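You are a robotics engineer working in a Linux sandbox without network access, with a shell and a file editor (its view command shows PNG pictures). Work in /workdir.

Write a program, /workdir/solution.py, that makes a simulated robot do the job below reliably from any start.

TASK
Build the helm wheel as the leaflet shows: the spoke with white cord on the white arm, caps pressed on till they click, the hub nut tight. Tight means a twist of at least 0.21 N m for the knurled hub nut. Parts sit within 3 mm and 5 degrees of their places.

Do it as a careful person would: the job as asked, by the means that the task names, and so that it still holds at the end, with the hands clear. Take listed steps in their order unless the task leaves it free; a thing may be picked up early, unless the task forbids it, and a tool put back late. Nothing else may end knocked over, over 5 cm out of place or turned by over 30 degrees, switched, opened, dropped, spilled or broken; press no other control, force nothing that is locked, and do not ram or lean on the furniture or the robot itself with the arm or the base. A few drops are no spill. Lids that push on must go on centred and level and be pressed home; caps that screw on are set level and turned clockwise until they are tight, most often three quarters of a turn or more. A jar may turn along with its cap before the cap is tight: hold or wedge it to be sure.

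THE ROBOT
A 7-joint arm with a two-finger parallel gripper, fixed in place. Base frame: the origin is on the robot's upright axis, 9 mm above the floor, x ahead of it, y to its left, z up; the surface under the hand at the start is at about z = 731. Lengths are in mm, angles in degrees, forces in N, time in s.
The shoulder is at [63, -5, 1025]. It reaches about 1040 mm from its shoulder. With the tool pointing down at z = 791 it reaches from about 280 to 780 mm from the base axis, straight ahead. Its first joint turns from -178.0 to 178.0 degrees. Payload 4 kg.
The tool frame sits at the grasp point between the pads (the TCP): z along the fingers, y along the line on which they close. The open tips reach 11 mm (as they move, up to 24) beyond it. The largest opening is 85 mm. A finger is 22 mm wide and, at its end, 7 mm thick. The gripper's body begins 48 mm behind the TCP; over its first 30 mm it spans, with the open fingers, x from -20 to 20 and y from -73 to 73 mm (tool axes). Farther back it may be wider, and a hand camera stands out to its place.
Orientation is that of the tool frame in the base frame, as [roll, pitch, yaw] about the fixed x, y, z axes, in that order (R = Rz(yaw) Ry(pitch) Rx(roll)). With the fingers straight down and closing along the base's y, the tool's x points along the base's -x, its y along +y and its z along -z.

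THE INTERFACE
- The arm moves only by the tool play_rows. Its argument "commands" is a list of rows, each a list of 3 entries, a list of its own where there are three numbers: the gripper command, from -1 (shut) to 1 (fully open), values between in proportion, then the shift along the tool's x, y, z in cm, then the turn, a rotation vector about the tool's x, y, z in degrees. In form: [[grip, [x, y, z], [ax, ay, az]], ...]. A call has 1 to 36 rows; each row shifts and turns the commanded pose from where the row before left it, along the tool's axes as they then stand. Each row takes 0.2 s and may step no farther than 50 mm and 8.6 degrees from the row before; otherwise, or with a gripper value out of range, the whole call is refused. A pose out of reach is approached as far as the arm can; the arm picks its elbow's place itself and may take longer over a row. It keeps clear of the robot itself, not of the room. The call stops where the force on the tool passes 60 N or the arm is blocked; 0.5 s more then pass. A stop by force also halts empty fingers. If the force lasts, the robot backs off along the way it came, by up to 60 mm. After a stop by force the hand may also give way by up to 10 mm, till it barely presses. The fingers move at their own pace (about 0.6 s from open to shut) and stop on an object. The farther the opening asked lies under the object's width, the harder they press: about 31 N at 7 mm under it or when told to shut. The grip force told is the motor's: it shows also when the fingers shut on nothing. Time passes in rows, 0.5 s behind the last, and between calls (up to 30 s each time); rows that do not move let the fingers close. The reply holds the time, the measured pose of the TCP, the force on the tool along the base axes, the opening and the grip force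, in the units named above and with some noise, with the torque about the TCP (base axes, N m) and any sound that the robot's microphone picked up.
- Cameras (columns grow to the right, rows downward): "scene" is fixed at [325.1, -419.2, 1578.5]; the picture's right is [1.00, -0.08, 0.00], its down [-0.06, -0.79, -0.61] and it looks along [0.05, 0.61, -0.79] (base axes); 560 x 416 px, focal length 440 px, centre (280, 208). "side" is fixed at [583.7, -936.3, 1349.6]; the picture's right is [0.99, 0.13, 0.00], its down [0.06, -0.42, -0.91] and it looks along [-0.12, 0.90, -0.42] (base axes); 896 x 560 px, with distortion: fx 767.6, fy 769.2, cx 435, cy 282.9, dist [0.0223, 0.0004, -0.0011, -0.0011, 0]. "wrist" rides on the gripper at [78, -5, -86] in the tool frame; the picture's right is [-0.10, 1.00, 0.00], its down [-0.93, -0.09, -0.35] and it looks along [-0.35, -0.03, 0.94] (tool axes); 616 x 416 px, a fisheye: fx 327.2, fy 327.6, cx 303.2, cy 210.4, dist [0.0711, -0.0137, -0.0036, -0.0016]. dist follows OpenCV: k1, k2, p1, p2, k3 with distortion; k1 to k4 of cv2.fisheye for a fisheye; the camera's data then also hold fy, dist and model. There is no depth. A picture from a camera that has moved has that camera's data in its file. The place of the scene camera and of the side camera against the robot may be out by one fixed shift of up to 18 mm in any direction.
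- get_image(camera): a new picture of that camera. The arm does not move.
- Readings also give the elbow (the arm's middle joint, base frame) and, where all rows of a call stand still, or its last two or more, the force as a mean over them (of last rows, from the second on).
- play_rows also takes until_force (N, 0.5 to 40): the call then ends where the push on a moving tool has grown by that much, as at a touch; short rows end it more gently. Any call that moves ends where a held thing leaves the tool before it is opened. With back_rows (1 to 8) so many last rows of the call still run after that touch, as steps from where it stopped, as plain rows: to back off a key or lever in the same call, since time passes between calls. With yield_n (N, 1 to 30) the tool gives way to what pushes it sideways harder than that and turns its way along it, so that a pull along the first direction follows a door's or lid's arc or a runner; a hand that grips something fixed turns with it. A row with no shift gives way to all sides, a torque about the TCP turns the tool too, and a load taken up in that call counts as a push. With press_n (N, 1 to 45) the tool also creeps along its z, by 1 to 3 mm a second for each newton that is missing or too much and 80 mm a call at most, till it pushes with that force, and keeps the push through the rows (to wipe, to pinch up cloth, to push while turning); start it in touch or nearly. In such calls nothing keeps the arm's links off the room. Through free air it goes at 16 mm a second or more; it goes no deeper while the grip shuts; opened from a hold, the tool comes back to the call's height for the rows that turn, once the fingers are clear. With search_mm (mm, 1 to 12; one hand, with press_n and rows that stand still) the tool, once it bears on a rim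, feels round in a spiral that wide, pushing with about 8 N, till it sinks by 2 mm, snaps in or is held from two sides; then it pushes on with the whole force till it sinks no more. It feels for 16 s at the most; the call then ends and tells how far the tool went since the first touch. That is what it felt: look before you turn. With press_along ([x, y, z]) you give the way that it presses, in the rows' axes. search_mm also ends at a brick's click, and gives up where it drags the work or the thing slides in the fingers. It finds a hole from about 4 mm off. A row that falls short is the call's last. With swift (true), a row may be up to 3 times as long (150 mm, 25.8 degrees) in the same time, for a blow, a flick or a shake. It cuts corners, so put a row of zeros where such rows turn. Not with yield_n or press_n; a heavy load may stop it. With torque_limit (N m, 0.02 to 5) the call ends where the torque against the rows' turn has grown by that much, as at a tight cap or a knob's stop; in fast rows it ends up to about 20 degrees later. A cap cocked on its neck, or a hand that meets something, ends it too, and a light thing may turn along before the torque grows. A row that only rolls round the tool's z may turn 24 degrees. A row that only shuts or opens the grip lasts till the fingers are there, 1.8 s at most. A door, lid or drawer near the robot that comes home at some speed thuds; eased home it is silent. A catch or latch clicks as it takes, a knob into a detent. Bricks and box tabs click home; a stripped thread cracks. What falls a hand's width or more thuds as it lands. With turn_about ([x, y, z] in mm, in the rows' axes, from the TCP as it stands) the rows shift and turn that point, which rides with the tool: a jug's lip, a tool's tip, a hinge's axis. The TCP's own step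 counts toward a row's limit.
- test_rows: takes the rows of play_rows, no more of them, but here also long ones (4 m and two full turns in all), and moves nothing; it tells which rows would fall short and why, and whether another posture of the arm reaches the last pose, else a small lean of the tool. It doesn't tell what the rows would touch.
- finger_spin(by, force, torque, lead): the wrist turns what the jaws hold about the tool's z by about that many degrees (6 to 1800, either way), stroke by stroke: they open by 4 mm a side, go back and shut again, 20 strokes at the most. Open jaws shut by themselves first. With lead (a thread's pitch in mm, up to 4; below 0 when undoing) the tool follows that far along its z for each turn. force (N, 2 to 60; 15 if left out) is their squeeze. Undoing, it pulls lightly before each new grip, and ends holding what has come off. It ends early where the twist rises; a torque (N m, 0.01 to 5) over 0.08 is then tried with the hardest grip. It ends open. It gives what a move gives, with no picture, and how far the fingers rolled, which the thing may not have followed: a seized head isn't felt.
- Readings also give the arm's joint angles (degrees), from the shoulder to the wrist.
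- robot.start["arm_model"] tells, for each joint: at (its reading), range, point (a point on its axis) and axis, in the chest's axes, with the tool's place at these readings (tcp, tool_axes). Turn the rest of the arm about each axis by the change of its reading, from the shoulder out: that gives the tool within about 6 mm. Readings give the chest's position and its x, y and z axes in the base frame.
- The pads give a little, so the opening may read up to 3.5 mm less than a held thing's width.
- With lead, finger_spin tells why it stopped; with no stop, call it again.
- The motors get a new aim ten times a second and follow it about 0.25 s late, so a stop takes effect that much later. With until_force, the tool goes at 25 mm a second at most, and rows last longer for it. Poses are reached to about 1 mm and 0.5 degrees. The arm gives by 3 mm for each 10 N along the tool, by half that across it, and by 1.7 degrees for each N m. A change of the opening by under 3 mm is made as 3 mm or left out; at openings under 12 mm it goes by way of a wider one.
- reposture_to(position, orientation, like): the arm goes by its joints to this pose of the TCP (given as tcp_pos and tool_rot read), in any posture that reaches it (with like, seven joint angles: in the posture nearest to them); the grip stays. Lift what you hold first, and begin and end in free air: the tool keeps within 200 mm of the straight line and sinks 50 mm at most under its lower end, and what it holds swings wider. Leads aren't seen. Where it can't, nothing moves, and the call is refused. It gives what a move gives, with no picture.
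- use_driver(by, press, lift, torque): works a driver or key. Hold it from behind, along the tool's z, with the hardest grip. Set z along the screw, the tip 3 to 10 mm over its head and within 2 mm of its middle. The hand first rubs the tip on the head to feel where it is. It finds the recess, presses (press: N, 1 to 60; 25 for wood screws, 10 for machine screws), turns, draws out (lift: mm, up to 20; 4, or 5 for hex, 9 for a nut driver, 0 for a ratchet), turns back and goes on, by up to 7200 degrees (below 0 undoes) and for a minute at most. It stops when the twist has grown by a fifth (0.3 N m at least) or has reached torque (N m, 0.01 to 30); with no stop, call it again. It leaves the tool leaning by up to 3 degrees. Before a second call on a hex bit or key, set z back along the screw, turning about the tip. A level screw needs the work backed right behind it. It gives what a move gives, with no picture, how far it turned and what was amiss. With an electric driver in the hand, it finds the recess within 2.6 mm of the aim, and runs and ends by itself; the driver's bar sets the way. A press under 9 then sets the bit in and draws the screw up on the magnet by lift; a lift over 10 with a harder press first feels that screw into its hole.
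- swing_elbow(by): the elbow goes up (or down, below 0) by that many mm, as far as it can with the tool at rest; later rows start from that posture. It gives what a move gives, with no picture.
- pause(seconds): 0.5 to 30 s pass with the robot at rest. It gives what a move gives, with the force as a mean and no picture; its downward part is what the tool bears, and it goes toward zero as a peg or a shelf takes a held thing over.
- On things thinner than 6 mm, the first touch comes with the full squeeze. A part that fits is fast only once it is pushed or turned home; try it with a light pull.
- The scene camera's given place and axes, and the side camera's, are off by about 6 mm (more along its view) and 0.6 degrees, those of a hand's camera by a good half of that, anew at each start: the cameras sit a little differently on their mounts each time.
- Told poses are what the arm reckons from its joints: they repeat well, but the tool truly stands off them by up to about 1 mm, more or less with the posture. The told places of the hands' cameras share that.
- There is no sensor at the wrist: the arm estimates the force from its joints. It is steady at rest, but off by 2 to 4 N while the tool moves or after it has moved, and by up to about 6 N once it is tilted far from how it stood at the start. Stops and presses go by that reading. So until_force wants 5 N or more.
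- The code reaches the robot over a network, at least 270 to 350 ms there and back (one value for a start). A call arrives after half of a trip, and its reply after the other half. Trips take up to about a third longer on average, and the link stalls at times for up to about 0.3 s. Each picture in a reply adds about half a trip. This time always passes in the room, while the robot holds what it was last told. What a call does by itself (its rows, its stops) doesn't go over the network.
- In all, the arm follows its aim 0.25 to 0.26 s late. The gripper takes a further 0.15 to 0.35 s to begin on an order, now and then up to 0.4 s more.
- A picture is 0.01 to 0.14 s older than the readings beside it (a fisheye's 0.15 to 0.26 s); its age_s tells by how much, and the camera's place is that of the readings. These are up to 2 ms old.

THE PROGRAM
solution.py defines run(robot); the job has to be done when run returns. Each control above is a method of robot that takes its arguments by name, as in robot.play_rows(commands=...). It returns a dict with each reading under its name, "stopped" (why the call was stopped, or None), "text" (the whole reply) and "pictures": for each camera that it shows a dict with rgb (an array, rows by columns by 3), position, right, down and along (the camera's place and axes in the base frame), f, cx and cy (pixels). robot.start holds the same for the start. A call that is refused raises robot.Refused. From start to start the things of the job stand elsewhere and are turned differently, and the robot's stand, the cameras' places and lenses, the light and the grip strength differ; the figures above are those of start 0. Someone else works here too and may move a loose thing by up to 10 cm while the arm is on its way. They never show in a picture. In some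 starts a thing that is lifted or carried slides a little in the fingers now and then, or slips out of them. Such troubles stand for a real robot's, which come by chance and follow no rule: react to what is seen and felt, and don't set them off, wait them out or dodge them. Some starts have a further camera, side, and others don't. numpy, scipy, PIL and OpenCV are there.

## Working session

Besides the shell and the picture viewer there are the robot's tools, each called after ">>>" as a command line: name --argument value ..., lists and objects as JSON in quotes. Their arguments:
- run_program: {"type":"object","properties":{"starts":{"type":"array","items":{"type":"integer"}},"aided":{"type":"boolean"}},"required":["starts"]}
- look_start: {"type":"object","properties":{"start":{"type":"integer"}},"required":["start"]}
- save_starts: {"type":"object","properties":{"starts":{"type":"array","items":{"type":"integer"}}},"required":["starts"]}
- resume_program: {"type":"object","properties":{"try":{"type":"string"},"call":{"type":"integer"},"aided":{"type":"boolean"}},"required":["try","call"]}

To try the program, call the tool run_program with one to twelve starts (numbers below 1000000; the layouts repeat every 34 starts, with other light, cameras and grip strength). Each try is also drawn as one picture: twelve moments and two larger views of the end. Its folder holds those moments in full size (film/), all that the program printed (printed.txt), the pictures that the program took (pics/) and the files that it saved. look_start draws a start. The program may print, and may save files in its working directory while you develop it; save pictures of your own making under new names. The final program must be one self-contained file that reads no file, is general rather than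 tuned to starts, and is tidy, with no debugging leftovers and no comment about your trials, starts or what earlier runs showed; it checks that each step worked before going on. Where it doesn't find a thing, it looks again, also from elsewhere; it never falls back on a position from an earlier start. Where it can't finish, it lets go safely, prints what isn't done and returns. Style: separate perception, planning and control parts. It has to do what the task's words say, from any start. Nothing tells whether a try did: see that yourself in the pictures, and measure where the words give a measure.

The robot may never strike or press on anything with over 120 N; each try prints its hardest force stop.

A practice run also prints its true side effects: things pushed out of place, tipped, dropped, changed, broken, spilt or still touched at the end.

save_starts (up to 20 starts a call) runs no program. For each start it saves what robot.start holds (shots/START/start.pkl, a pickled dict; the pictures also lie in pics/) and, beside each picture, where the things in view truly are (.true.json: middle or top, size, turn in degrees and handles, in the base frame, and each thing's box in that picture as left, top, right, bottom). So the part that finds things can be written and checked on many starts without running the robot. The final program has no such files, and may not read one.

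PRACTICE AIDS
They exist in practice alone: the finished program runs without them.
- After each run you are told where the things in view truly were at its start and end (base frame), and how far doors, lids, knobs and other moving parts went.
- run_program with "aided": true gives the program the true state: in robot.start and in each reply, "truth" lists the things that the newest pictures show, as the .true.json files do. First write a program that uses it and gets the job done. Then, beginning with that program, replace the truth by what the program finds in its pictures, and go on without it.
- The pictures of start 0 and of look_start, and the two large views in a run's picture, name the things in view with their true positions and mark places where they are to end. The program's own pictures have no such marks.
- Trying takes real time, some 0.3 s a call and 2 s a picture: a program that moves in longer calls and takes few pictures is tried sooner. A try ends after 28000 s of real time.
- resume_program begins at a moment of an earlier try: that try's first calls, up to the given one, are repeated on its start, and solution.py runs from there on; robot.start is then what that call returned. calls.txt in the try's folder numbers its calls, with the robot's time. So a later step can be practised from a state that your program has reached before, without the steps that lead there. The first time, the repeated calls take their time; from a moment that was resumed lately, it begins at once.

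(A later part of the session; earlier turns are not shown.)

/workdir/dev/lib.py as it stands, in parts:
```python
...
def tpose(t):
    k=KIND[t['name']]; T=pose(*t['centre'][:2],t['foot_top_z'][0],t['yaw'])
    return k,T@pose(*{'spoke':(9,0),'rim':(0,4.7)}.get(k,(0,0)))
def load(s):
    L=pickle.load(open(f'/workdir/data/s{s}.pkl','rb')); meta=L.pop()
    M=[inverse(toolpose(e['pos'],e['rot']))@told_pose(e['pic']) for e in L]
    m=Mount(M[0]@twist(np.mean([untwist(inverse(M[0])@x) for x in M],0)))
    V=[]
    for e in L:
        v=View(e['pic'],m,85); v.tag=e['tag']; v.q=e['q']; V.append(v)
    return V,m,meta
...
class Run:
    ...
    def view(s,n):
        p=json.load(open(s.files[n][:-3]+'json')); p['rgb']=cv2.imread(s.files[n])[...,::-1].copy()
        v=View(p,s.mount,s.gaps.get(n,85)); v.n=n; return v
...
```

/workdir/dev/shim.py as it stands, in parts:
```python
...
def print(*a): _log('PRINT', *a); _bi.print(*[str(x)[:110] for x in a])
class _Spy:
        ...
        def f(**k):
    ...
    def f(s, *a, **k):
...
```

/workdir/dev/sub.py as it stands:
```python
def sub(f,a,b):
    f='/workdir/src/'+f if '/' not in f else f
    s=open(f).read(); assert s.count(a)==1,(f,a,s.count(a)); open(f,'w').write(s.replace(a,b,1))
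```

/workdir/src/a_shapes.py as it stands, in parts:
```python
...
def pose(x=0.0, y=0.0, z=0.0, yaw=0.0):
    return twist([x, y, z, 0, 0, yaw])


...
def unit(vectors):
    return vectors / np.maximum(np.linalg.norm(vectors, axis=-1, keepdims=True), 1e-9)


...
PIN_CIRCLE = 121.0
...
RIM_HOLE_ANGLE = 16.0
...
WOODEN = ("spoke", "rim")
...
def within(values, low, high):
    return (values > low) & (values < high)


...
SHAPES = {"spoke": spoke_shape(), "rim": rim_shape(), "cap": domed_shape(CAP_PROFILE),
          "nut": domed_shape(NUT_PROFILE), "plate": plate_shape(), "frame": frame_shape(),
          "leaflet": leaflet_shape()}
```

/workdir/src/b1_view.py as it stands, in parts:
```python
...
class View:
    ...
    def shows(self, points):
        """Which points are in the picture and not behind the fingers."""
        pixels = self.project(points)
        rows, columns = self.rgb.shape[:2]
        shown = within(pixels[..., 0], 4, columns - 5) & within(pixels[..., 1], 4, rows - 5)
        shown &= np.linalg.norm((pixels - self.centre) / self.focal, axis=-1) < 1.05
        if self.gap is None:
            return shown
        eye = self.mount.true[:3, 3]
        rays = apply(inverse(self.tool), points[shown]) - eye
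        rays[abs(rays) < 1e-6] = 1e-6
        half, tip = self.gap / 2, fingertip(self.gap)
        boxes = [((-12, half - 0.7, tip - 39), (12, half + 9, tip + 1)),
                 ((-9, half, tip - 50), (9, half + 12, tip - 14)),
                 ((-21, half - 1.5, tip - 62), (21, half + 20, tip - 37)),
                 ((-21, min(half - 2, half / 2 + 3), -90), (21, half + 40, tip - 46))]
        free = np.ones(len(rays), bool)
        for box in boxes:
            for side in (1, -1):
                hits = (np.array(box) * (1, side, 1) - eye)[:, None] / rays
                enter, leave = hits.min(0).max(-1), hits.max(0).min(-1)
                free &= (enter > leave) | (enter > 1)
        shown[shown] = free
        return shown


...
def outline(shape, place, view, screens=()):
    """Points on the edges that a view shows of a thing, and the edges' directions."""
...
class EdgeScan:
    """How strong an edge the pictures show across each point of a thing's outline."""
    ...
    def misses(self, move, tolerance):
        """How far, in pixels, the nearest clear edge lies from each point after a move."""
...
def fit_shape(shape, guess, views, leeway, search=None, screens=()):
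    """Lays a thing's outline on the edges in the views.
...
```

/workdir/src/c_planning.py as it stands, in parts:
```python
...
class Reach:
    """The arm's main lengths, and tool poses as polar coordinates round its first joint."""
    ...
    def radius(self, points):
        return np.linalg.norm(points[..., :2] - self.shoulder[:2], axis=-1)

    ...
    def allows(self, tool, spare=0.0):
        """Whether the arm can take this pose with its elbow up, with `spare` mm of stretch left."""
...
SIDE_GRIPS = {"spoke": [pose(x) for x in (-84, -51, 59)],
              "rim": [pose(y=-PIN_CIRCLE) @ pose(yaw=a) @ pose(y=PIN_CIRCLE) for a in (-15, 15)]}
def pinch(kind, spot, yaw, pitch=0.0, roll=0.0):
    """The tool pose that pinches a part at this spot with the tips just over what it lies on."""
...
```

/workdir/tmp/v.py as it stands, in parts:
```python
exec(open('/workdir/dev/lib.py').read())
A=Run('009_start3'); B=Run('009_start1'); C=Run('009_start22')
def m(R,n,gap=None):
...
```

View /workdir/tmp/a.png

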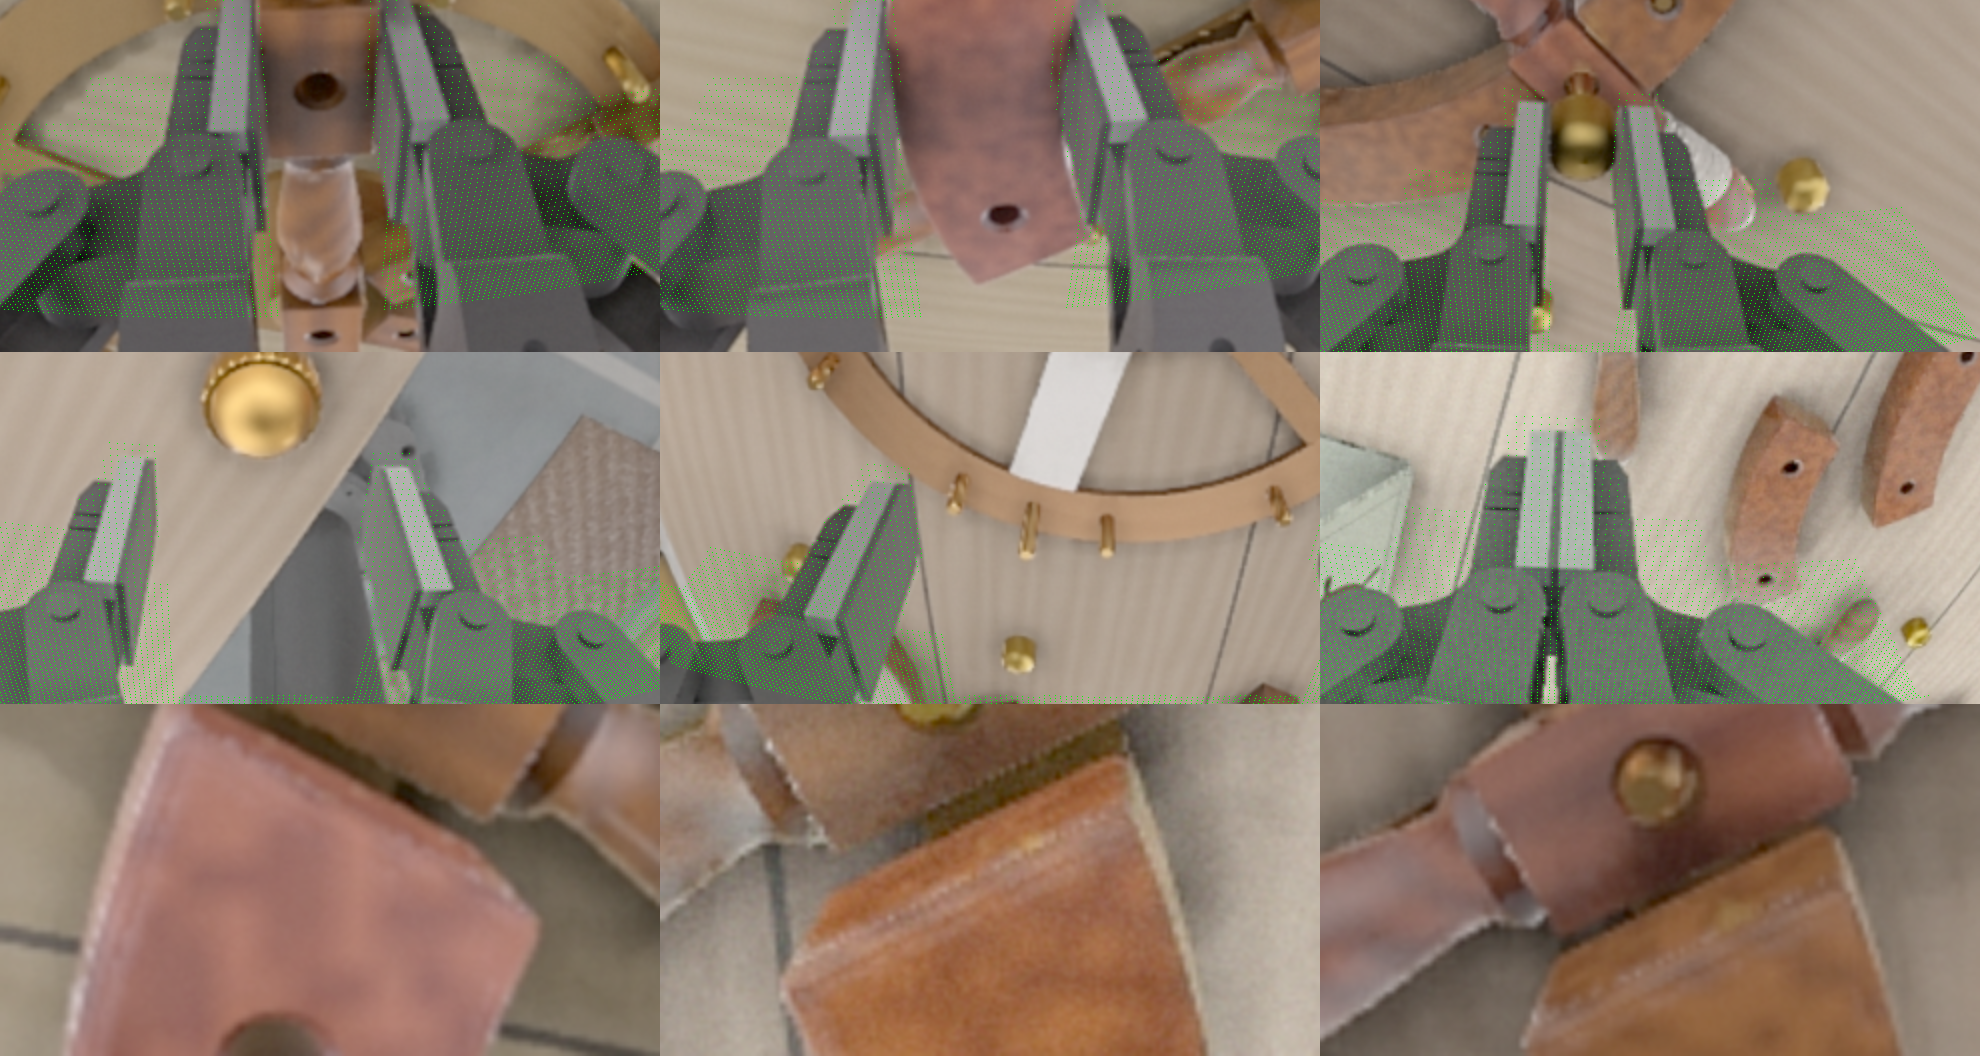

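```bash
cd /workdir && python3 - <<'E'
exec(open('dev/sub.py').read())
sub('b1_view.py','min(half - 2, half / 2 + 3)','0.85 * half')
sub('b1_view.py','(21, half + 40, tip - 46)','(21, half + 40, tip - 50)')
E
cat > dev/t_res.py <<'E'
exec(open('/workdir/dev/lib.py').read())
# mean residual vector (mm, in the part's plane) per model edge point, over hover + in-hand pictures
kind=sys.argv[1]; S=SHAPES[kind]; D=[]
for name in ('009_start0','009_start1','009_start3','009_start9','009_start22'):
    R=Run(name); seen=set()
    for r in R.fits:
        if r['shape']!=kind or len(r['pics'])!=1 or r['gaps'][0]>80 or r['q']<.6: continue
        n=r['pics'][0]
        if r['leeway'][2]>0:
            if n-1 in seen: continue
            seen.add(n)
        v=R.view(n); f=fit_shape(S,r['guess'],[v],(3,3,0,0,0,2),(3,3,0,0,0,1))
        sc=EdgeScan(S,f.place,[v],(),9); m=sc.misses(np.zeros(6),2); P,A=outline(S,f.place,v)
        for p,a,mi,sl in zip(P,A,m,sc.slope):
            if abs(mi)<4: D.append(np.r_[p,a,mi*sl[:2]/(sl[:2]@sl[:2]),r['leeway'][2]>0])
D=np.array(D); P=D[:,:3]; E=D[:,6:8]
def rep(t,m,u):
    e=(E*u).sum(1)
    print('%-22s'%t,'  '.join('n=%4d %.2f±%.2f'%((m&k).sum(),np.median(e[m&k]),e[m&k].std()) for k in (D[:,8]==0,D[:,8]==1) if (m&k).sum()))
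top=P[:,2]>19.9; bot=P[:,2]<.1
if kind=='rim':
    Q=P[:,:2]+[0,PIN_CIRCLE]; r=np.hypot(*Q.T); u=unit(Q); t=np.c_[u[:,1],-u[:,0]]*np.sign(P[:,:1]); ang=np.degrees(np.arctan2(abs(Q[:,0]),Q[:,1]))
    for nm,z in (('top',top),('bot',bot)):
        for lo,hi in((0,12),(12,30)):
            rep('outer %s %d'%(nm,lo),z&(r>135.7)&within(ang,lo,hi),u); rep('inner %s %d'%(nm,lo),z&(r<106.2)&within(ang,lo,hi),u)
        rep('end in '+nm,z&within(r,106.3,121)&(ang>21),t); rep('end out '+nm,z&within(r,121,135.6)&(ang>21),t)
    h=within(r,115,127)&(ang<20)
    rep('hole far',h&(ang>RIM_HOLE_ANGLE+1.4),t); rep('hole near',h&(ang<RIM_HOLE_ANGLE-1.4),t); rep('hole out',h&(r>124),u); rep('hole in',h&(r<118),u)
else:
    X=np.array([1,0]); Y=np.c_[P[:,1]*0,np.sign(P[:,1])]
    for nm,z in (('top',top),('bot',bot)):
        for x in (-98,-70,-17,17): rep('face %d %s'%(x,nm),z&(abs(P[:,0]-x)<.6)&(abs(P[:,1])<9.9),X)
        rep('side in '+nm,z&(abs(P[:,1])>9.9)&(P[:,0]<-50),Y); rep('side out '+nm,z&(abs(P[:,1])>9.9)&(P[:,0]>-50),Y)
    for c in (0,-86):
        h=top&(np.hypot(P[:,0]-c,P[:,1])<5)
        rep('hole %d +'%c,h&(P[:,0]>c+3),X); rep('hole %d -'%c,h&(P[:,0]<c-3),X); rep('hole %d side'%c,h&(abs(P[:,1])>3),Y)
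    for x in list(range(-68,-19,6))+list(range(20,77,6)): rep('skin %d'%x,~top&~bot&within(P[:,0],x,x+6),Y)
    rep('tip',P[:,0]>77,X)
E
python3 dev/t_res.py rim; python3 dev/t_res.py spoke
```

```text
outer top 0            n= 959 -0.12±0.27  n= 628 -0.01±0.29
inner top 0            n= 666 0.58±0.49  n= 156 0.58±0.47
outer top 12           n= 700 -0.11±0.27  n= 528 -0.01±0.34
inner top 12           n= 431 0.47±0.51  n= 275 0.88±0.43
end in top             n= 581 0.00±0.38  n= 476 0.12±0.51
end out top            n= 580 -0.02±0.38  n= 547 0.06±0.57
outer bot 0            n=  56 0.00±0.49  n=  58 -0.44±0.46
inner bot 0            n=  18 1.09±0.45
outer bot 12           n= 350 -0.28±0.38  n= 327 -0.09±0.31
inner bot 12           n= 297 0.93±0.56
end in bot             n= 429 -0.08±0.18  n= 376 -0.06±0.18
end out bot            n= 391 -0.02±0.24  n= 348 -0.03±0.22
hole far               n= 234 -1.04±0.61  n= 191 -0.45±0.79
hole near              n= 235 0.39±0.43  n= 202 0.46±0.44
hole out               n= 192 -0.49±0.46  n= 165 -0.30±0.51
hole in                n= 159 0.70±0.73  n= 153 0.35±0.51
face -98 top           n= 360 0.19±0.46  n=  81 -0.02±0.10
face -70 top           n= 380 -0.42±0.34  n= 158 -0.18±0.34
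face -17 top           n= 399 0.39±0.38  n= 278 0.25±0.61
face 17 top            n= 390 -0.10±0.48  n= 277 0.09±0.60
side in top            n=1041 -0.28±0.32  n= 398 -0.05±0.24
side out top           n=1309 -0.23±0.25  n= 178 -0.08±0.30
face -98 bot           
face -70 bot           n=  40 -0.97±0.75  n=   4 -0.23±0.56
face -17 bot           n=  16 0.61±0.83  n=  18 0.21±0.60
face 17 bot            n=  14 0.11±0.64  n=  15 -0.10±0.48
side in bot            n=  84 -0.33±0.44
side out bot           n= 102 -0.20±0.44
hole 0 +               n= 153 -0.21±0.70  n= 112 0.27±0.62
hole 0 -               n= 116 0.14±0.38  n=  84 0.39±0.34
hole 0 side            n= 184 -0.12±0.59  n= 143 0.05±0.40
hole -86 +             n= 130 -0.11±0.37  n=  54 -0.01±0.32
hole -86 -             n=  64 0.54±1.19  n=  10 0.41±0.17
hole -86 side          n= 118 -0.25±0.67  n=  30 0.05±0.37
skin -68               n= 119 0.21±0.33  n=  60 0.07±0.17
skin -62               n= 285 0.42±0.22  n= 199 0.17±0.41
skin -56               n= 266 0.19±0.33  n= 198 0.03±0.31
skin -50               n= 153 0.16±0.35  n= 144 0.02±0.24
skin -44               n= 155 0.13±0.29  n= 136 -0.04±0.25
skin -38               n= 150 0.18±0.25  n= 124 0.12±0.22
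skin -32               n= 148 0.13±0.15  n=  90 0.06±0.23
skin -26               n= 214 0.10±0.39  n= 156 -0.06±0.44
skin -20               
skin 20                n= 219 0.10±0.42  n= 165 -0.05±0.43
skin 26                n= 163 0.21±0.23  n=  95 0.02±0.41
skin 32                n= 242 0.19±0.39  n= 197 -0.03±0.39
skin 38                n= 149 0.19±0.48  n= 124 -0.07±0.42
skin 44                n= 230 0.19±0.54  n= 196 -0.02±0.44
skin 50                n= 163 0.10±0.60  n= 141 0.02±0.40
skin 56                n= 164 -0.03±0.48  n= 122 -0.06±0.39
skin 62                n= 244 -0.04±0.46  n= 178 0.02±0.35
skin 68                n= 185 -0.06±0.59  n= 101 0.06±0.33
skin 74                n= 357 -0.19±0.35  n= 190 -0.09±0.20
tip                    n= 165 -0.51±0.50  n= 109 -0.28±0.29
```

```bash
cd /workdir && grep -h -A9 '== pick' runs/009_start*/out.txt | grep -e '== pick' -e 'n=1 g=0' | sed -E 's/.*grasp\(([a-z]*).*/\1/; s/.*gap([0-9.]*) .*/\1/' | tr '\n' ' ' | sed -E 's/ ([a-z])/\n\1/g' | sort | uniq -c | awk '{printf "%s:%s(%s) ",$2,$3,$1}'; echo; cat > tmp/v.py <<'E'
exec(open('/workdir/dev/lib.py').read())
import itertools
for s in range(34):
    st=pickle.load(open(f'shots/{s}/start.pkl','rb')); R=Reach(st); T={}
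    for c in st['pictures']:
        for t in json.load(open(f'shots/{s}/pics/000_{c}.true.json'))['things']: T[tuple(t['centre'])]=t
    o=[]
    for t in T.values():
        k,P=tpose(t)
        if k not in WOODEN or R.radius(P[:3,3])<700: continue
        def ok(roll,skew):
            return any(R.allows(pinch(k,P@sp,sk,p,ro),0) for sp in [pose()]+SIDE_GRIPS[k] for p in (-40,-25,-12,0,12,25,40) for ro in {roll,-roll} for sk in {skew,-skew})
        r=next((r for r in range(0,40,4) if ok(r,0)),99)
        if r>8: o.append('%s r%.0f roll%d skew(8)%d skew(16)%d'%(k,R.radius(P[:3,3]),r,next((r for r in range(0,80,5) if ok(8,r)),99),next((r for r in range(0,80,5) if ok(16,r)),99)))
    if o: print(s,' | '.join(o))
E
python3 tmp/v.py
```

```text
cap:(29) cap:15.1(1) cap:15.5(6) cap:15.6(1) cap:15.7(2) cap:15.8(6) cap:16.0(1) cap:16.0(1) cap:16.1(2) nut:(1) nut:31.7(1) nut:32.0(1) plate:29.2(2) plate:29.5(2) rim:(2) rim:30.7(14) rim:30.8(6) rim:31.0(13) rim:31.2(2) rim:31.4(1) spoke:0.0(2) spoke:18.0(1) spoke:19.8(7) spoke:20.0(16) spoke:20.2(13) spoke:20.9(1) 
11 rim r828 roll12 skew(8)5 skew(16)0
21 spoke r847 roll20 skew(8)20 skew(16)5 | spoke r802 roll12 skew(8)10 skew(16)0
23 spoke r781 roll12 skew(8)5 skew(16)0
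26 spoke r839 roll12 skew(8)5 skew(16)0
```

```bash
cd /workdir && ls && wc -l src/* dev/* && cat build.sh
```

```text
build.sh
data
dev
pics
runs
shots
solution.py
src
start0
tmp
     272 src/a_shapes.py
     207 src/b1_view.py
     201 src/b2_survey.py
      22 src/b3_close.py
     278 src/c_planning.py
      91 src/d_control.py
     215 src/e_task.py
      40 dev/base.py
      23 dev/e1.py
      25 dev/e2.py
      37 dev/e3.py
       3 dev/lg.sh
      61 dev/lib.py
    8927 dev/log_e1.pkl
      63 dev/shim.py
       3 dev/show.py
       3 dev/sub.py
      17 dev/t_box.py
      17 dev/t_cal.py
      23 dev/t_dim.py
      12 dev/t_map.py
      50 dev/t_parts.py
      11 dev/t_parts2.py
      36 dev/t_pin.py
      38 dev/t_res.py
      14 dev/t_start.py
      15 dev/t_survey.py
      18 dev/x1.py
      29 dev/xarm.py
   10751 total
#!/bin/bash
# ./build.sh -> final ; ./build.sh dev [extra.py] -> with logging shim
cd /workdir
if [ "$1" = dev ]; then cat src/*.py $2 dev/shim.py > solution.py; else cat src/*.py > solution.py; fi
python3 -c "import ast;ast.parse(open('/workdir/solution.py').read())" && wc -l solution.py
```

```bash
cd /workdir && cat src/a_shapes.py src/b1_view.py
```

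```text
"""Builds the helm wheel: king spoke, spokes, rim pieces, pin caps, hub plate, hub nut.

Lengths are in mm and angles in degrees. A pose is a 4 x 4 matrix in the base frame.
The file has five parts: shapes, perception, planning, control and the job itself.
"""
from dataclasses import dataclass

import cv2
import numpy as np
from scipy import ndimage
from scipy.optimize import least_squares
from scipy.spatial import Delaunay, cKDTree
from scipy.spatial.distance import cdist
from scipy.spatial.transform import Rotation


# ======================================================================================
# Shapes: poses, and what the things of the kit look like
# ======================================================================================

def pose(x=0.0, y=0.0, z=0.0, yaw=0.0):
    return twist([x, y, z, 0, 0, yaw])


def twist(six):
    """The pose with this shift and this rotation vector."""
    out = np.eye(4)
    out[:3, :3] = Rotation.from_rotvec(six[3:], degrees=True).as_matrix()
    out[:3, 3] = six[:3]
    return out


def untwist(matrix):
    return np.r_[matrix[:3, 3], Rotation.from_matrix(matrix[:3, :3]).as_rotvec(degrees=True)]


def inverse(matrix):
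    return np.linalg.inv(matrix)


def apply(matrix, points):
    return np.asarray(points, float) @ matrix[:3, :3].T + matrix[:3, 3]


def raised(matrix, height):
    return pose(z=height) @ matrix


def heading(vector):
    return float(np.degrees(np.arctan2(vector[1], vector[0])))


def yaw_of(matrix):
    return heading(matrix[:2, 0])


def wrap(angle):
    return (angle + 180.0) % 360.0 - 180.0


def direction(angle):
    angle = np.radians(angle)
    return np.stack([np.cos(angle), np.sin(angle), np.zeros_like(angle)], -1)


def unit(vectors):
    return vectors / np.maximum(np.linalg.norm(vectors, axis=-1, keepdims=True), 1e-9)


UP = np.array([0.0, 0.0, 1.0])

BASE_THICK = 4.0            # the flat part of the wheel frame
WOOD_THICK = 20.0
PIN_CIRCLE = 121.0
INNER_PIN_CIRCLE = 35.0
OUTER_PIN_TOP = 30.0
STUD_TOP = 54.0
HOLE_MOUTH = 4.3
RIM_HOLE_ANGLE = 16.0
RIM_END_GAP = 11.8          # from the middle of a spoke to the end of a rim piece
NECK = [(-70, 6.5), (-67, 8.8), (-63, 6.7), (-51.5, 9.7), (-42, 8.9), (-34, 7.6), (-26, 6.6),
        (-20, 9), (-17, 6.5)]
HANDLE = [(17, 6.5), (20, 9), (26, 6.6), (36, 7.4), (48, 8.8), (59, 9.7), (66, 9.4), (72, 8.2),
          (76, 6.2), (79, 3.2), (80, 0)]
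CORD = (31.0, 55.0)         # where the white cord lies along the king spoke
CAP_PROFILE = [(0, 7.7), (9.7, 7.7), (11.4, 7), (13, 5), (13.8, 2.5), (14, 0)]
NUT_PROFILE = [(0, 15), (14, 15), (14.5, 13.5), (18, 12.3), (22, 9), (25, 4.5), (26, 0)]
PLATE_PROFILE = [(0, 45), (2, 45), (5, 14), (16, 14)]
WOODEN = ("spoke", "rim")
SHEET_WIDTH, SHEET_HEIGHT, SHEET_LEAN, STAND_DEPTH = 420.0, 297.0, 32.0, 185.0


class Shape:
    """A rigid thing in its own axes, z up from its foot.

    `edges` samples its sharp edges (point, normals of the two faces), `skin` its round
    faces (point, normal), and `inside` tells which points lie within it.
    """

    def __init__(self, inside, top):
        self.inside, self.top = inside, top
        self.edges, self.skin = np.zeros((0, 3, 3)), np.zeros((0, 2, 3))

    def add_edge(self, points, first, second):
        new = np.stack(np.broadcast_arrays(points, first, second), 1)
        self.edges = np.concatenate([self.edges, new])

    def add_wall(self, points, normals, low, high):
        """The upper and, unless `low` is None, the lower edge of an upright wall."""
        self.add_edge(points + high * UP, normals, UP)
        if low is not None:
            self.add_edge(points + low * UP, normals, -UP)

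    def add_arc(self, centre, radius, low, high, span=(0, 360), hollow=False, step=2.0):
        count = max(int(np.radians(span[1] - span[0]) * radius / step), 4)
        out = direction(span[0] + (np.arange(count) + 0.5) / count * (span[1] - span[0]))
        self.add_wall(np.r_[centre, 0] + radius * out, -out if hollow else out, low, high)

    def add_side(self, start, end, low, high, step=2.0):
        """A straight wall that has the material on its left."""
        start, end = np.r_[start[:2], 0.0], np.r_[end[:2], 0.0]
        count = max(int(np.linalg.norm(end - start) / step), 2)
        points = start + np.outer((np.arange(count) + 0.5) / count, end - start)
        self.add_wall(points, np.cross(unit(end - start), UP), low, high)

    def add_turned(self, profile, place=np.eye(4), step=1.5):
        """A turned face, given as (height, radius) along the z of `place`."""
        out = direction(np.arange(0, 360, 6.0))
        for first, second in zip(np.array(profile[:-1], float), np.array(profile[1:], float)):
            rise, growth = unit(second - first)
            count = max(round(np.linalg.norm(second - first) / step), 1)
            for share in (np.arange(count) + 0.5) / count:
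                height, radius = first + share * (second - first)
                points = apply(place, radius * out + height * UP)
                normals = (rise * out - growth * UP) @ place[:3, :3].T
                self.skin = np.concatenate([self.skin, np.stack([points, normals], 1)])

    def joined(self, other, place):
        """This shape with another one set on it."""
        back, mine = inverse(place), self.inside
        both = Shape(lambda p: mine(p) | other.inside(apply(back, p)),
                     max(self.top, other.top + place[2, 3]))
        for name in ("edges", "skin"):
            moved = getattr(other, name) @ place[:3, :3].T
            moved[:, 0] += place[:3, 3]
            setattr(both, name, np.concatenate([getattr(self, name), moved]))
        return both


def within(values, low, high):
    return (values > low) & (values < high)


def radius_at(profile, height):
    return np.interp(height, *zip(*profile), left=0, right=0)


def spoke_shape():
    """Origin under the outer hole, x toward the handle."""
    blocks = [(-98, -70), (-17, 17)]

    def inside(p):
        x, y, z = p[..., 0], p[..., 1], p[..., 2] - WOOD_THICK / 2
        square = (abs(y) < 10) & (abs(z) < 10) & (within(x, *blocks[0]) | within(x, *blocks[1]))
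        return square | (np.hypot(y, z) < radius_at(NECK + HANDLE, x))

    shape = Shape(inside, WOOD_THICK)
    for start, end in blocks:
        corners = [(start, -10), (end, -10), (end, 10), (start, 10)]
        for k in range(4):
            shape.add_side(corners[k - 1], corners[k], 0, WOOD_THICK)
    for x in (0, INNER_PIN_CIRCLE - PIN_CIRCLE):
        shape.add_arc((x, 0), HOLE_MOUTH, None, WOOD_THICK, hollow=True)
    for profile in (NECK[1:-1], HANDLE[1:]):
        shape.add_turned(profile, twist([0, 0, WOOD_THICK / 2, 0, 90, 0]), step=2.5)
    return shape


def rim_shape():
    """Origin under the middle of the arc, y toward its outer side."""
    inner, outer, centre = 106.0, 136.0, np.array([0, -PIN_CIRCLE])

    def inside(p):
        x, y = abs(p[..., 0]), p[..., 1] + PIN_CIRCLE
        return (within(np.hypot(x, y), inner, outer) & within(p[..., 2], 0, WOOD_THICK)
                & (0.5 * y - 0.866 * x > RIM_END_GAP))

    shape, ends = Shape(inside, WOOD_THICK), {}
    for radius in (inner, outer):
        half = 30 - np.degrees(np.arcsin(RIM_END_GAP / radius))
        span = (90 - half, 90 + half)
        shape.add_arc(centre, radius, 0, WOOD_THICK, span, hollow=radius == inner)
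        ends[radius] = centre + radius * direction(np.array(span))[:, :2]
    shape.add_side(ends[inner][0], ends[outer][0], 0, WOOD_THICK, step=1.2)
    shape.add_side(ends[outer][1], ends[inner][1], 0, WOOD_THICK, step=1.2)
    for angle in (90 - RIM_HOLE_ANGLE, 90 + RIM_HOLE_ANGLE):
        shape.add_arc(centre + PIN_CIRCLE * direction(angle)[:2], HOLE_MOUTH, None, WOOD_THICK,
                      hollow=True)
    return shape


def turned_solid(profile):
    return Shape(lambda p: np.hypot(p[..., 0], p[..., 1]) < radius_at(profile, p[..., 2]),
                 profile[-1][0])


def domed_shape(profile):
    shape, out = turned_solid(profile), direction(np.arange(0, 360, 8.0))
    shape.add_turned(profile, step=1.0)
    shape.add_edge(profile[0][1] * out, out, -UP)
    slopes = unit(np.diff(profile, axis=0))
    for (height, radius), below, above in zip(profile[1:], slopes, slopes[1:]):
        shape.add_edge(radius * out + height * UP, below[0] * out - below[1] * UP,
                       above[0] * out - above[1] * UP)
    return shape


def plate_shape():
    shape = turned_solid(PLATE_PROFILE)
    (_, _), (brim, radius), (_, _), (top, boss) = PLATE_PROFILE
    shape.add_arc((0, 0), radius, 0, brim)
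    shape.add_arc((0, 0), boss, None, top)
    shape.add_arc((0, 0), 6.7, None, top, hollow=True)
    return shape


def frame_shape():
    """Origin under the stud, x along the white arm."""
    hub, inner, outer, boss = 45.8, 108.7, 132.6, 16.0
    deck = BASE_THICK + WOOD_THICK

    def inside(p):
        x, y, z = p[..., 0], p[..., 1], p[..., 2]
        radius = np.hypot(x, y)
        aside = radius * np.sin((np.arctan2(y, x) + np.pi / 6) % (np.pi / 3) - np.pi / 6)
        flat = (radius < hub) | (radius > inner) | (abs(aside) < 7) | ((abs(y) < 13) & (x > 0))
        return (z > 0) & ((flat & (radius < outer) & (z < BASE_THICK))
                          | ((radius < boss) & (z < deck)) | ((radius < 6) & (z < STUD_TOP)))

    shape = Shape(inside, STUD_TOP)
    shape.add_arc((0, 0), outer, 0, BASE_THICK, step=3)
    for angle in range(0, 360, 60):
        arm, half = pose(yaw=angle), 13 if angle == 0 else 7
        shape.add_arc((0, 0), inner, 0, BASE_THICK, (angle + 8, angle + 52), hollow=True, step=3)
        shape.add_arc((0, 0), hub, 0, BASE_THICK, (angle + 17, angle + 43))
        shape.add_side(*apply(arm, [(48, -half, 0), (107, -half, 0)]), 0, BASE_THICK, step=3)
        shape.add_side(*apply(arm, [(107, half, 0), (48, half, 0)]), 0, BASE_THICK, step=3)
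    return shape


def leaflet_shape():
    """Origin in the middle of the sheet's lower edge; the sheet leans toward y."""
    rise = np.array([0, np.sin(np.radians(SHEET_LEAN)), np.cos(np.radians(SHEET_LEAN))])
    across, half = np.array([1.0, 0, 0]), SHEET_WIDTH / 2
    face = np.cross(across, rise)

    def inside(p):
        return ((abs(p[..., 0]) < half) & (p @ face < 0) & (p[..., 1] < STAND_DEPTH)
                & within(p[..., 2], 0, SHEET_HEIGHT * rise[2]))

    shape = Shape(inside, SHEET_HEIGHT * rise[2])
    level = np.outer(np.arange(3 - half, half, 6), across)
    sloping = np.outer(np.arange(3, SHEET_HEIGHT, 6), rise)
    for points, out in ((level, -rise), (level + SHEET_HEIGHT * rise, rise),
                        (sloping - half * across, -across), (sloping + half * across, across)):
        shape.add_edge(points, face, out)
    return shape


SHAPES = {"spoke": spoke_shape(), "rim": rim_shape(), "cap": domed_shape(CAP_PROFILE),
          "nut": domed_shape(NUT_PROFILE), "plate": plate_shape(), "frame": frame_shape(),
          "leaflet": leaflet_shape()}


# ======================================================================================
# Perception
# ======================================================================================

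def fingertip(gap):
    """How far the finger tips reach beyond the TCP at this opening."""
    return float(np.interp(gap, [0, 15, 30, 45, 60, 75, 85], [24.3, 24, 23, 21.2, 18.4, 14.5, 11]))


def told_pose(picture):
    """The pose of a picture's camera as the robot tells it: x right, y down, z along."""
    left, _, right = np.linalg.svd(np.c_[picture["right"], picture["down"], picture["along"]])
    out = np.eye(4)
    out[:3, :3], out[:3, 3] = left @ right, picture["position"]
    return out


class Mount:
    """Where the hand camera sits on the tool: as told, and as found by calibration."""

    def __init__(self, told):
        self.told, self.true = told, told


class View:
    """A picture; for the hand camera with its mount and the opening of the fingers."""

    def __init__(self, picture, mount=Mount(np.eye(4)), gap=None):
        self.rgb, self.mount, self.gap = np.asarray(picture["rgb"]), mount, gap
        self.tool = told_pose(picture) @ inverse(mount.told)
        self.focal = np.array([picture["f"], picture.get("fy", picture["f"])])
        self.centre = np.array([picture["cx"], picture["cy"]])
        self.fisheye = picture.get("model") == "fisheye"
        self.dist = np.array(picture.get("dist", np.zeros(5)), float)

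    @property
    def camera(self):
        return self.tool @ self.mount.true

    @property
    def eye(self):
        return self.camera[:3, 3]

    def project(self, points):
        x, y, z = np.moveaxis(apply(inverse(self.camera), points), -1, 0)
        if self.fisheye:
            off_axis = np.maximum(np.hypot(x, y), 1e-9)
            angle = np.minimum(np.arctan2(off_axis, z), 1.4)
            scale = angle * np.polyval(np.r_[self.dist[::-1], 1], angle ** 2) / off_axis
            x, y = x * scale, y * scale
        else:
            k1, k2, p1, p2, k3 = self.dist
            x, y = x / np.maximum(z, 1), y / np.maximum(z, 1)
            r2 = np.minimum(x * x + y * y, 3)
            scale = np.polyval([k3, k2, k1, 1], r2)
            x, y = (x * scale + 2 * p1 * x * y + p2 * (r2 + 2 * x * x),
                    y * scale + 2 * p2 * x * y + p1 * (r2 + 2 * y * y))
        return np.stack([x, y], -1) * self.focal + self.centre

    def colours(self, pixels):
        """The colours at a two-dimensional array of pixels."""
        return cv2.remap(self.rgb.astype(np.float32), pixels.astype(np.float32), None,
                         cv2.INTER_LINEAR, borderMode=cv2.BORDER_REPLICATE)

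    def shows(self, points):
        """Which points are in the picture and not behind the fingers."""
        pixels = self.project(points)
        rows, columns = self.rgb.shape[:2]
        shown = within(pixels[..., 0], 4, columns - 5) & within(pixels[..., 1], 4, rows - 5)
        shown &= np.linalg.norm((pixels - self.centre) / self.focal, axis=-1) < 1.05
        if self.gap is None:
            return shown
        eye = self.mount.true[:3, 3]
        rays = apply(inverse(self.tool), points[shown]) - eye
        rays[abs(rays) < 1e-6] = 1e-6
        half, tip = self.gap / 2, fingertip(self.gap)
        boxes = [((-12, half - 0.7, tip - 39), (12, half + 9, tip + 1)),
                 ((-9, half, tip - 50), (9, half + 12, tip - 14)),
                 ((-21, half - 1.5, tip - 62), (21, half + 20, tip - 37)),
                 ((-21, 0.85 * half, -90), (21, half + 40, tip - 50))]
        free = np.ones(len(rays), bool)
        for box in boxes:
            for side in (1, -1):
                hits = (np.array(box) * (1, side, 1) - eye)[:, None] / rays
                enter, leave = hits.min(0).max(-1), hits.max(0).min(-1)
                free &= (enter > leave) | (enter > 1)
        shown[shown] = free
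        return shown


def hidden_by(shape, place, points, eye):
    """Which points lie behind a thing, seen from the eye."""
    back = inverse(place)
    points, eye = apply(back, points), apply(back, eye)
    rays = unit(eye - points)
    climb = np.maximum(rays[:, 2], 0.25)
    first = np.maximum(-points[:, 2] / climb, 0) + 2.5
    last = np.maximum((shape.top - points[:, 2]) / climb, first)
    steps = first + np.linspace(0, 1, 24)[:, None] ** 1.5 * (last - first)
    return shape.inside(points + steps[..., None] * rays).any(0)


def outline(shape, place, view, screens=()):
    """Points on the edges that a view shows of a thing, and the edges' directions."""
    eye = apply(inverse(place), view.eye)
    points, first, second = shape.edges.swapaxes(0, 1)
    rays = unit(eye - points)
    facing = np.stack([(first * rays).sum(1), (second * rays).sum(1)])
    sharp = (first * second).sum(1) < 0.3
    keep = (facing.max(0) > 0) & ((facing.min(0) <= 0) | (sharp & (facing.min(0) > 0.15)))
    skin, normals = shape.skin.swapaxes(0, 1)
    rays = unit(eye - skin)
    grazing = within((normals * rays).sum(1), -0.03, 0.06)
    points = np.concatenate([points[keep], skin[grazing]])
    along = unit(np.concatenate([np.cross(first, second)[keep], np.cross(normals, rays)[grazing]]))
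    keep = view.shows(apply(place, points))
    for screen in [(shape, place), *screens]:
        keep[keep] = ~hidden_by(*screen, apply(place, points[keep]), view.eye)
    return points[keep], along[keep]


class EdgeScan:
    """How strong an edge the pictures show across each point of a thing's outline."""

    STEP = 0.5      # pixels between samples
    FAINT = 0.03    # relative change of colour per pixel that counts as an edge

    def __init__(self, shape, place, views, screens, reach):
        self.offsets = np.arange(-reach, reach + 0.01, self.STEP)
        strengths, slopes = [np.zeros((0, len(self.offsets)))], [np.zeros((0, 6))]
        for view in views:
            points, along = outline(shape, place, view, screens)
            if len(points) == 0:
                continue
            pixels = view.project(apply(place, points))
            along = unit(view.project(apply(place, points + 0.1 * along)) - pixels)
            across = along[:, ::-1] * (1, -1)
            lines = pixels[:, None] + self.offsets[:, None] * across[:, None]
            colours = sum(view.colours(lines + k * along[:, None]) for k in (-1.2, 0, 1.2)) / 3
            strengths.append(self.edge_strength(colours))
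            moved = [view.project(apply(place @ twist(0.01 * axis), points)) for axis in np.eye(6)]
            slopes.append(((np.array(moved) - pixels) * across).sum(-1).T / 0.01)
        self.strength, self.slope = np.concatenate(strengths), np.concatenate(slopes)

    def edge_strength(self, colours):
        change = ndimage.gaussian_filter1d(colours, 0.7 / self.STEP, 1, order=1, mode="nearest")
        level = ndimage.gaussian_filter1d(colours, 5 / self.STEP, 1, mode="nearest") + 15
        red, green, blue = np.moveaxis(change / level / self.STEP, -1, 0)
        return np.sqrt(((red + green + blue) / 3) ** 2 + 2 * (red - green) ** 2 + (green - blue) ** 2)

    def best_of(self, moves):
        """The move (a twist) that lays most of the outline on edges."""
        worth = self.strength / (self.strength + 2 * self.FAINT)
        worth = ndimage.gaussian_filter1d(worth, 0.8 / self.STEP, 1)
        index = np.rint((moves @ self.slope.T - self.offsets[0]) / self.STEP).astype(int)
        score = worth[np.arange(len(worth)), np.clip(index, 0, len(self.offsets) - 1)].sum(1)
        return moves[score.argmax()]

    def misses(self, move, tolerance):
        """How far, in pixels, the nearest clear edge lies from each point after a move."""
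        left, middle, right = self.strength[:, :-2], self.strength[:, 1:-1], self.strength[:, 2:]
        peak = (middle >= left) & (middle > right) & (middle > self.FAINT)
        shift = 0.5 * (left - right) / np.minimum(left - 2 * middle + right, -1e-9)
        miss = self.offsets[1:-1] + self.STEP * shift * peak - (self.slope @ move)[:, None]
        worth = peak * middle * np.exp(-0.5 * (miss / tolerance) ** 2)
        best = np.arange(len(miss)), worth.argmax(1)
        return np.where(peak[best], miss[best], 99.0)


@dataclass
class Fit:
    place: np.ndarray
    quality: float      # the share of the outline that lies on edges
    count: int          # how many points of the outline were in view


def move_grid(spans):
    axes = [np.linspace(-span, span, 2 * int(np.ceil(min(span / 0.7, 7))) + 1) for span in spans]
    return np.stack(np.meshgrid(*axes), -1).reshape(-1, 6)


def fit_shape(shape, guess, views, leeway, search=None, screens=()):
    """Lays a thing's outline on the edges in the views.

    `leeway` tells how far off the guess may be along and about the thing's own axes,
    `search` how widely to look for it first, `screens` what else hides it.
    """
    place, stiffness = guess, np.diag(1 / np.maximum(leeway, 1e-3) ** 2)
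    if search is not None:
        scan = EdgeScan(shape, place, views, screens, 30)
        if len(scan.slope):
            place = place @ twist(scan.best_of(move_grid(search)))
    for tolerances in ((3, 2.5, 2, 1.5), (1.5, 1.2, 1, 1)):
        scan, move = EdgeScan(shape, place, views, screens, 9), np.zeros(6)
        if len(scan.slope) < 10:
            return Fit(guess, 0.0, 0)
        drift = untwist(inverse(guess) @ place)
        for tolerance in tolerances:
            miss = scan.misses(move, tolerance)
            weight = 0.5 * np.clip(1 - (miss / (2 * tolerance)) ** 2, 0, 1) ** 2
            pull = scan.slope.T * weight
            move += np.linalg.solve(pull @ scan.slope + stiffness,
                                    pull @ miss - stiffness @ (drift + move))
        place = place @ twist(move)
    return Fit(place, float(np.mean(abs(scan.misses(move, 1)) < 1.2)), len(scan.slope))
```

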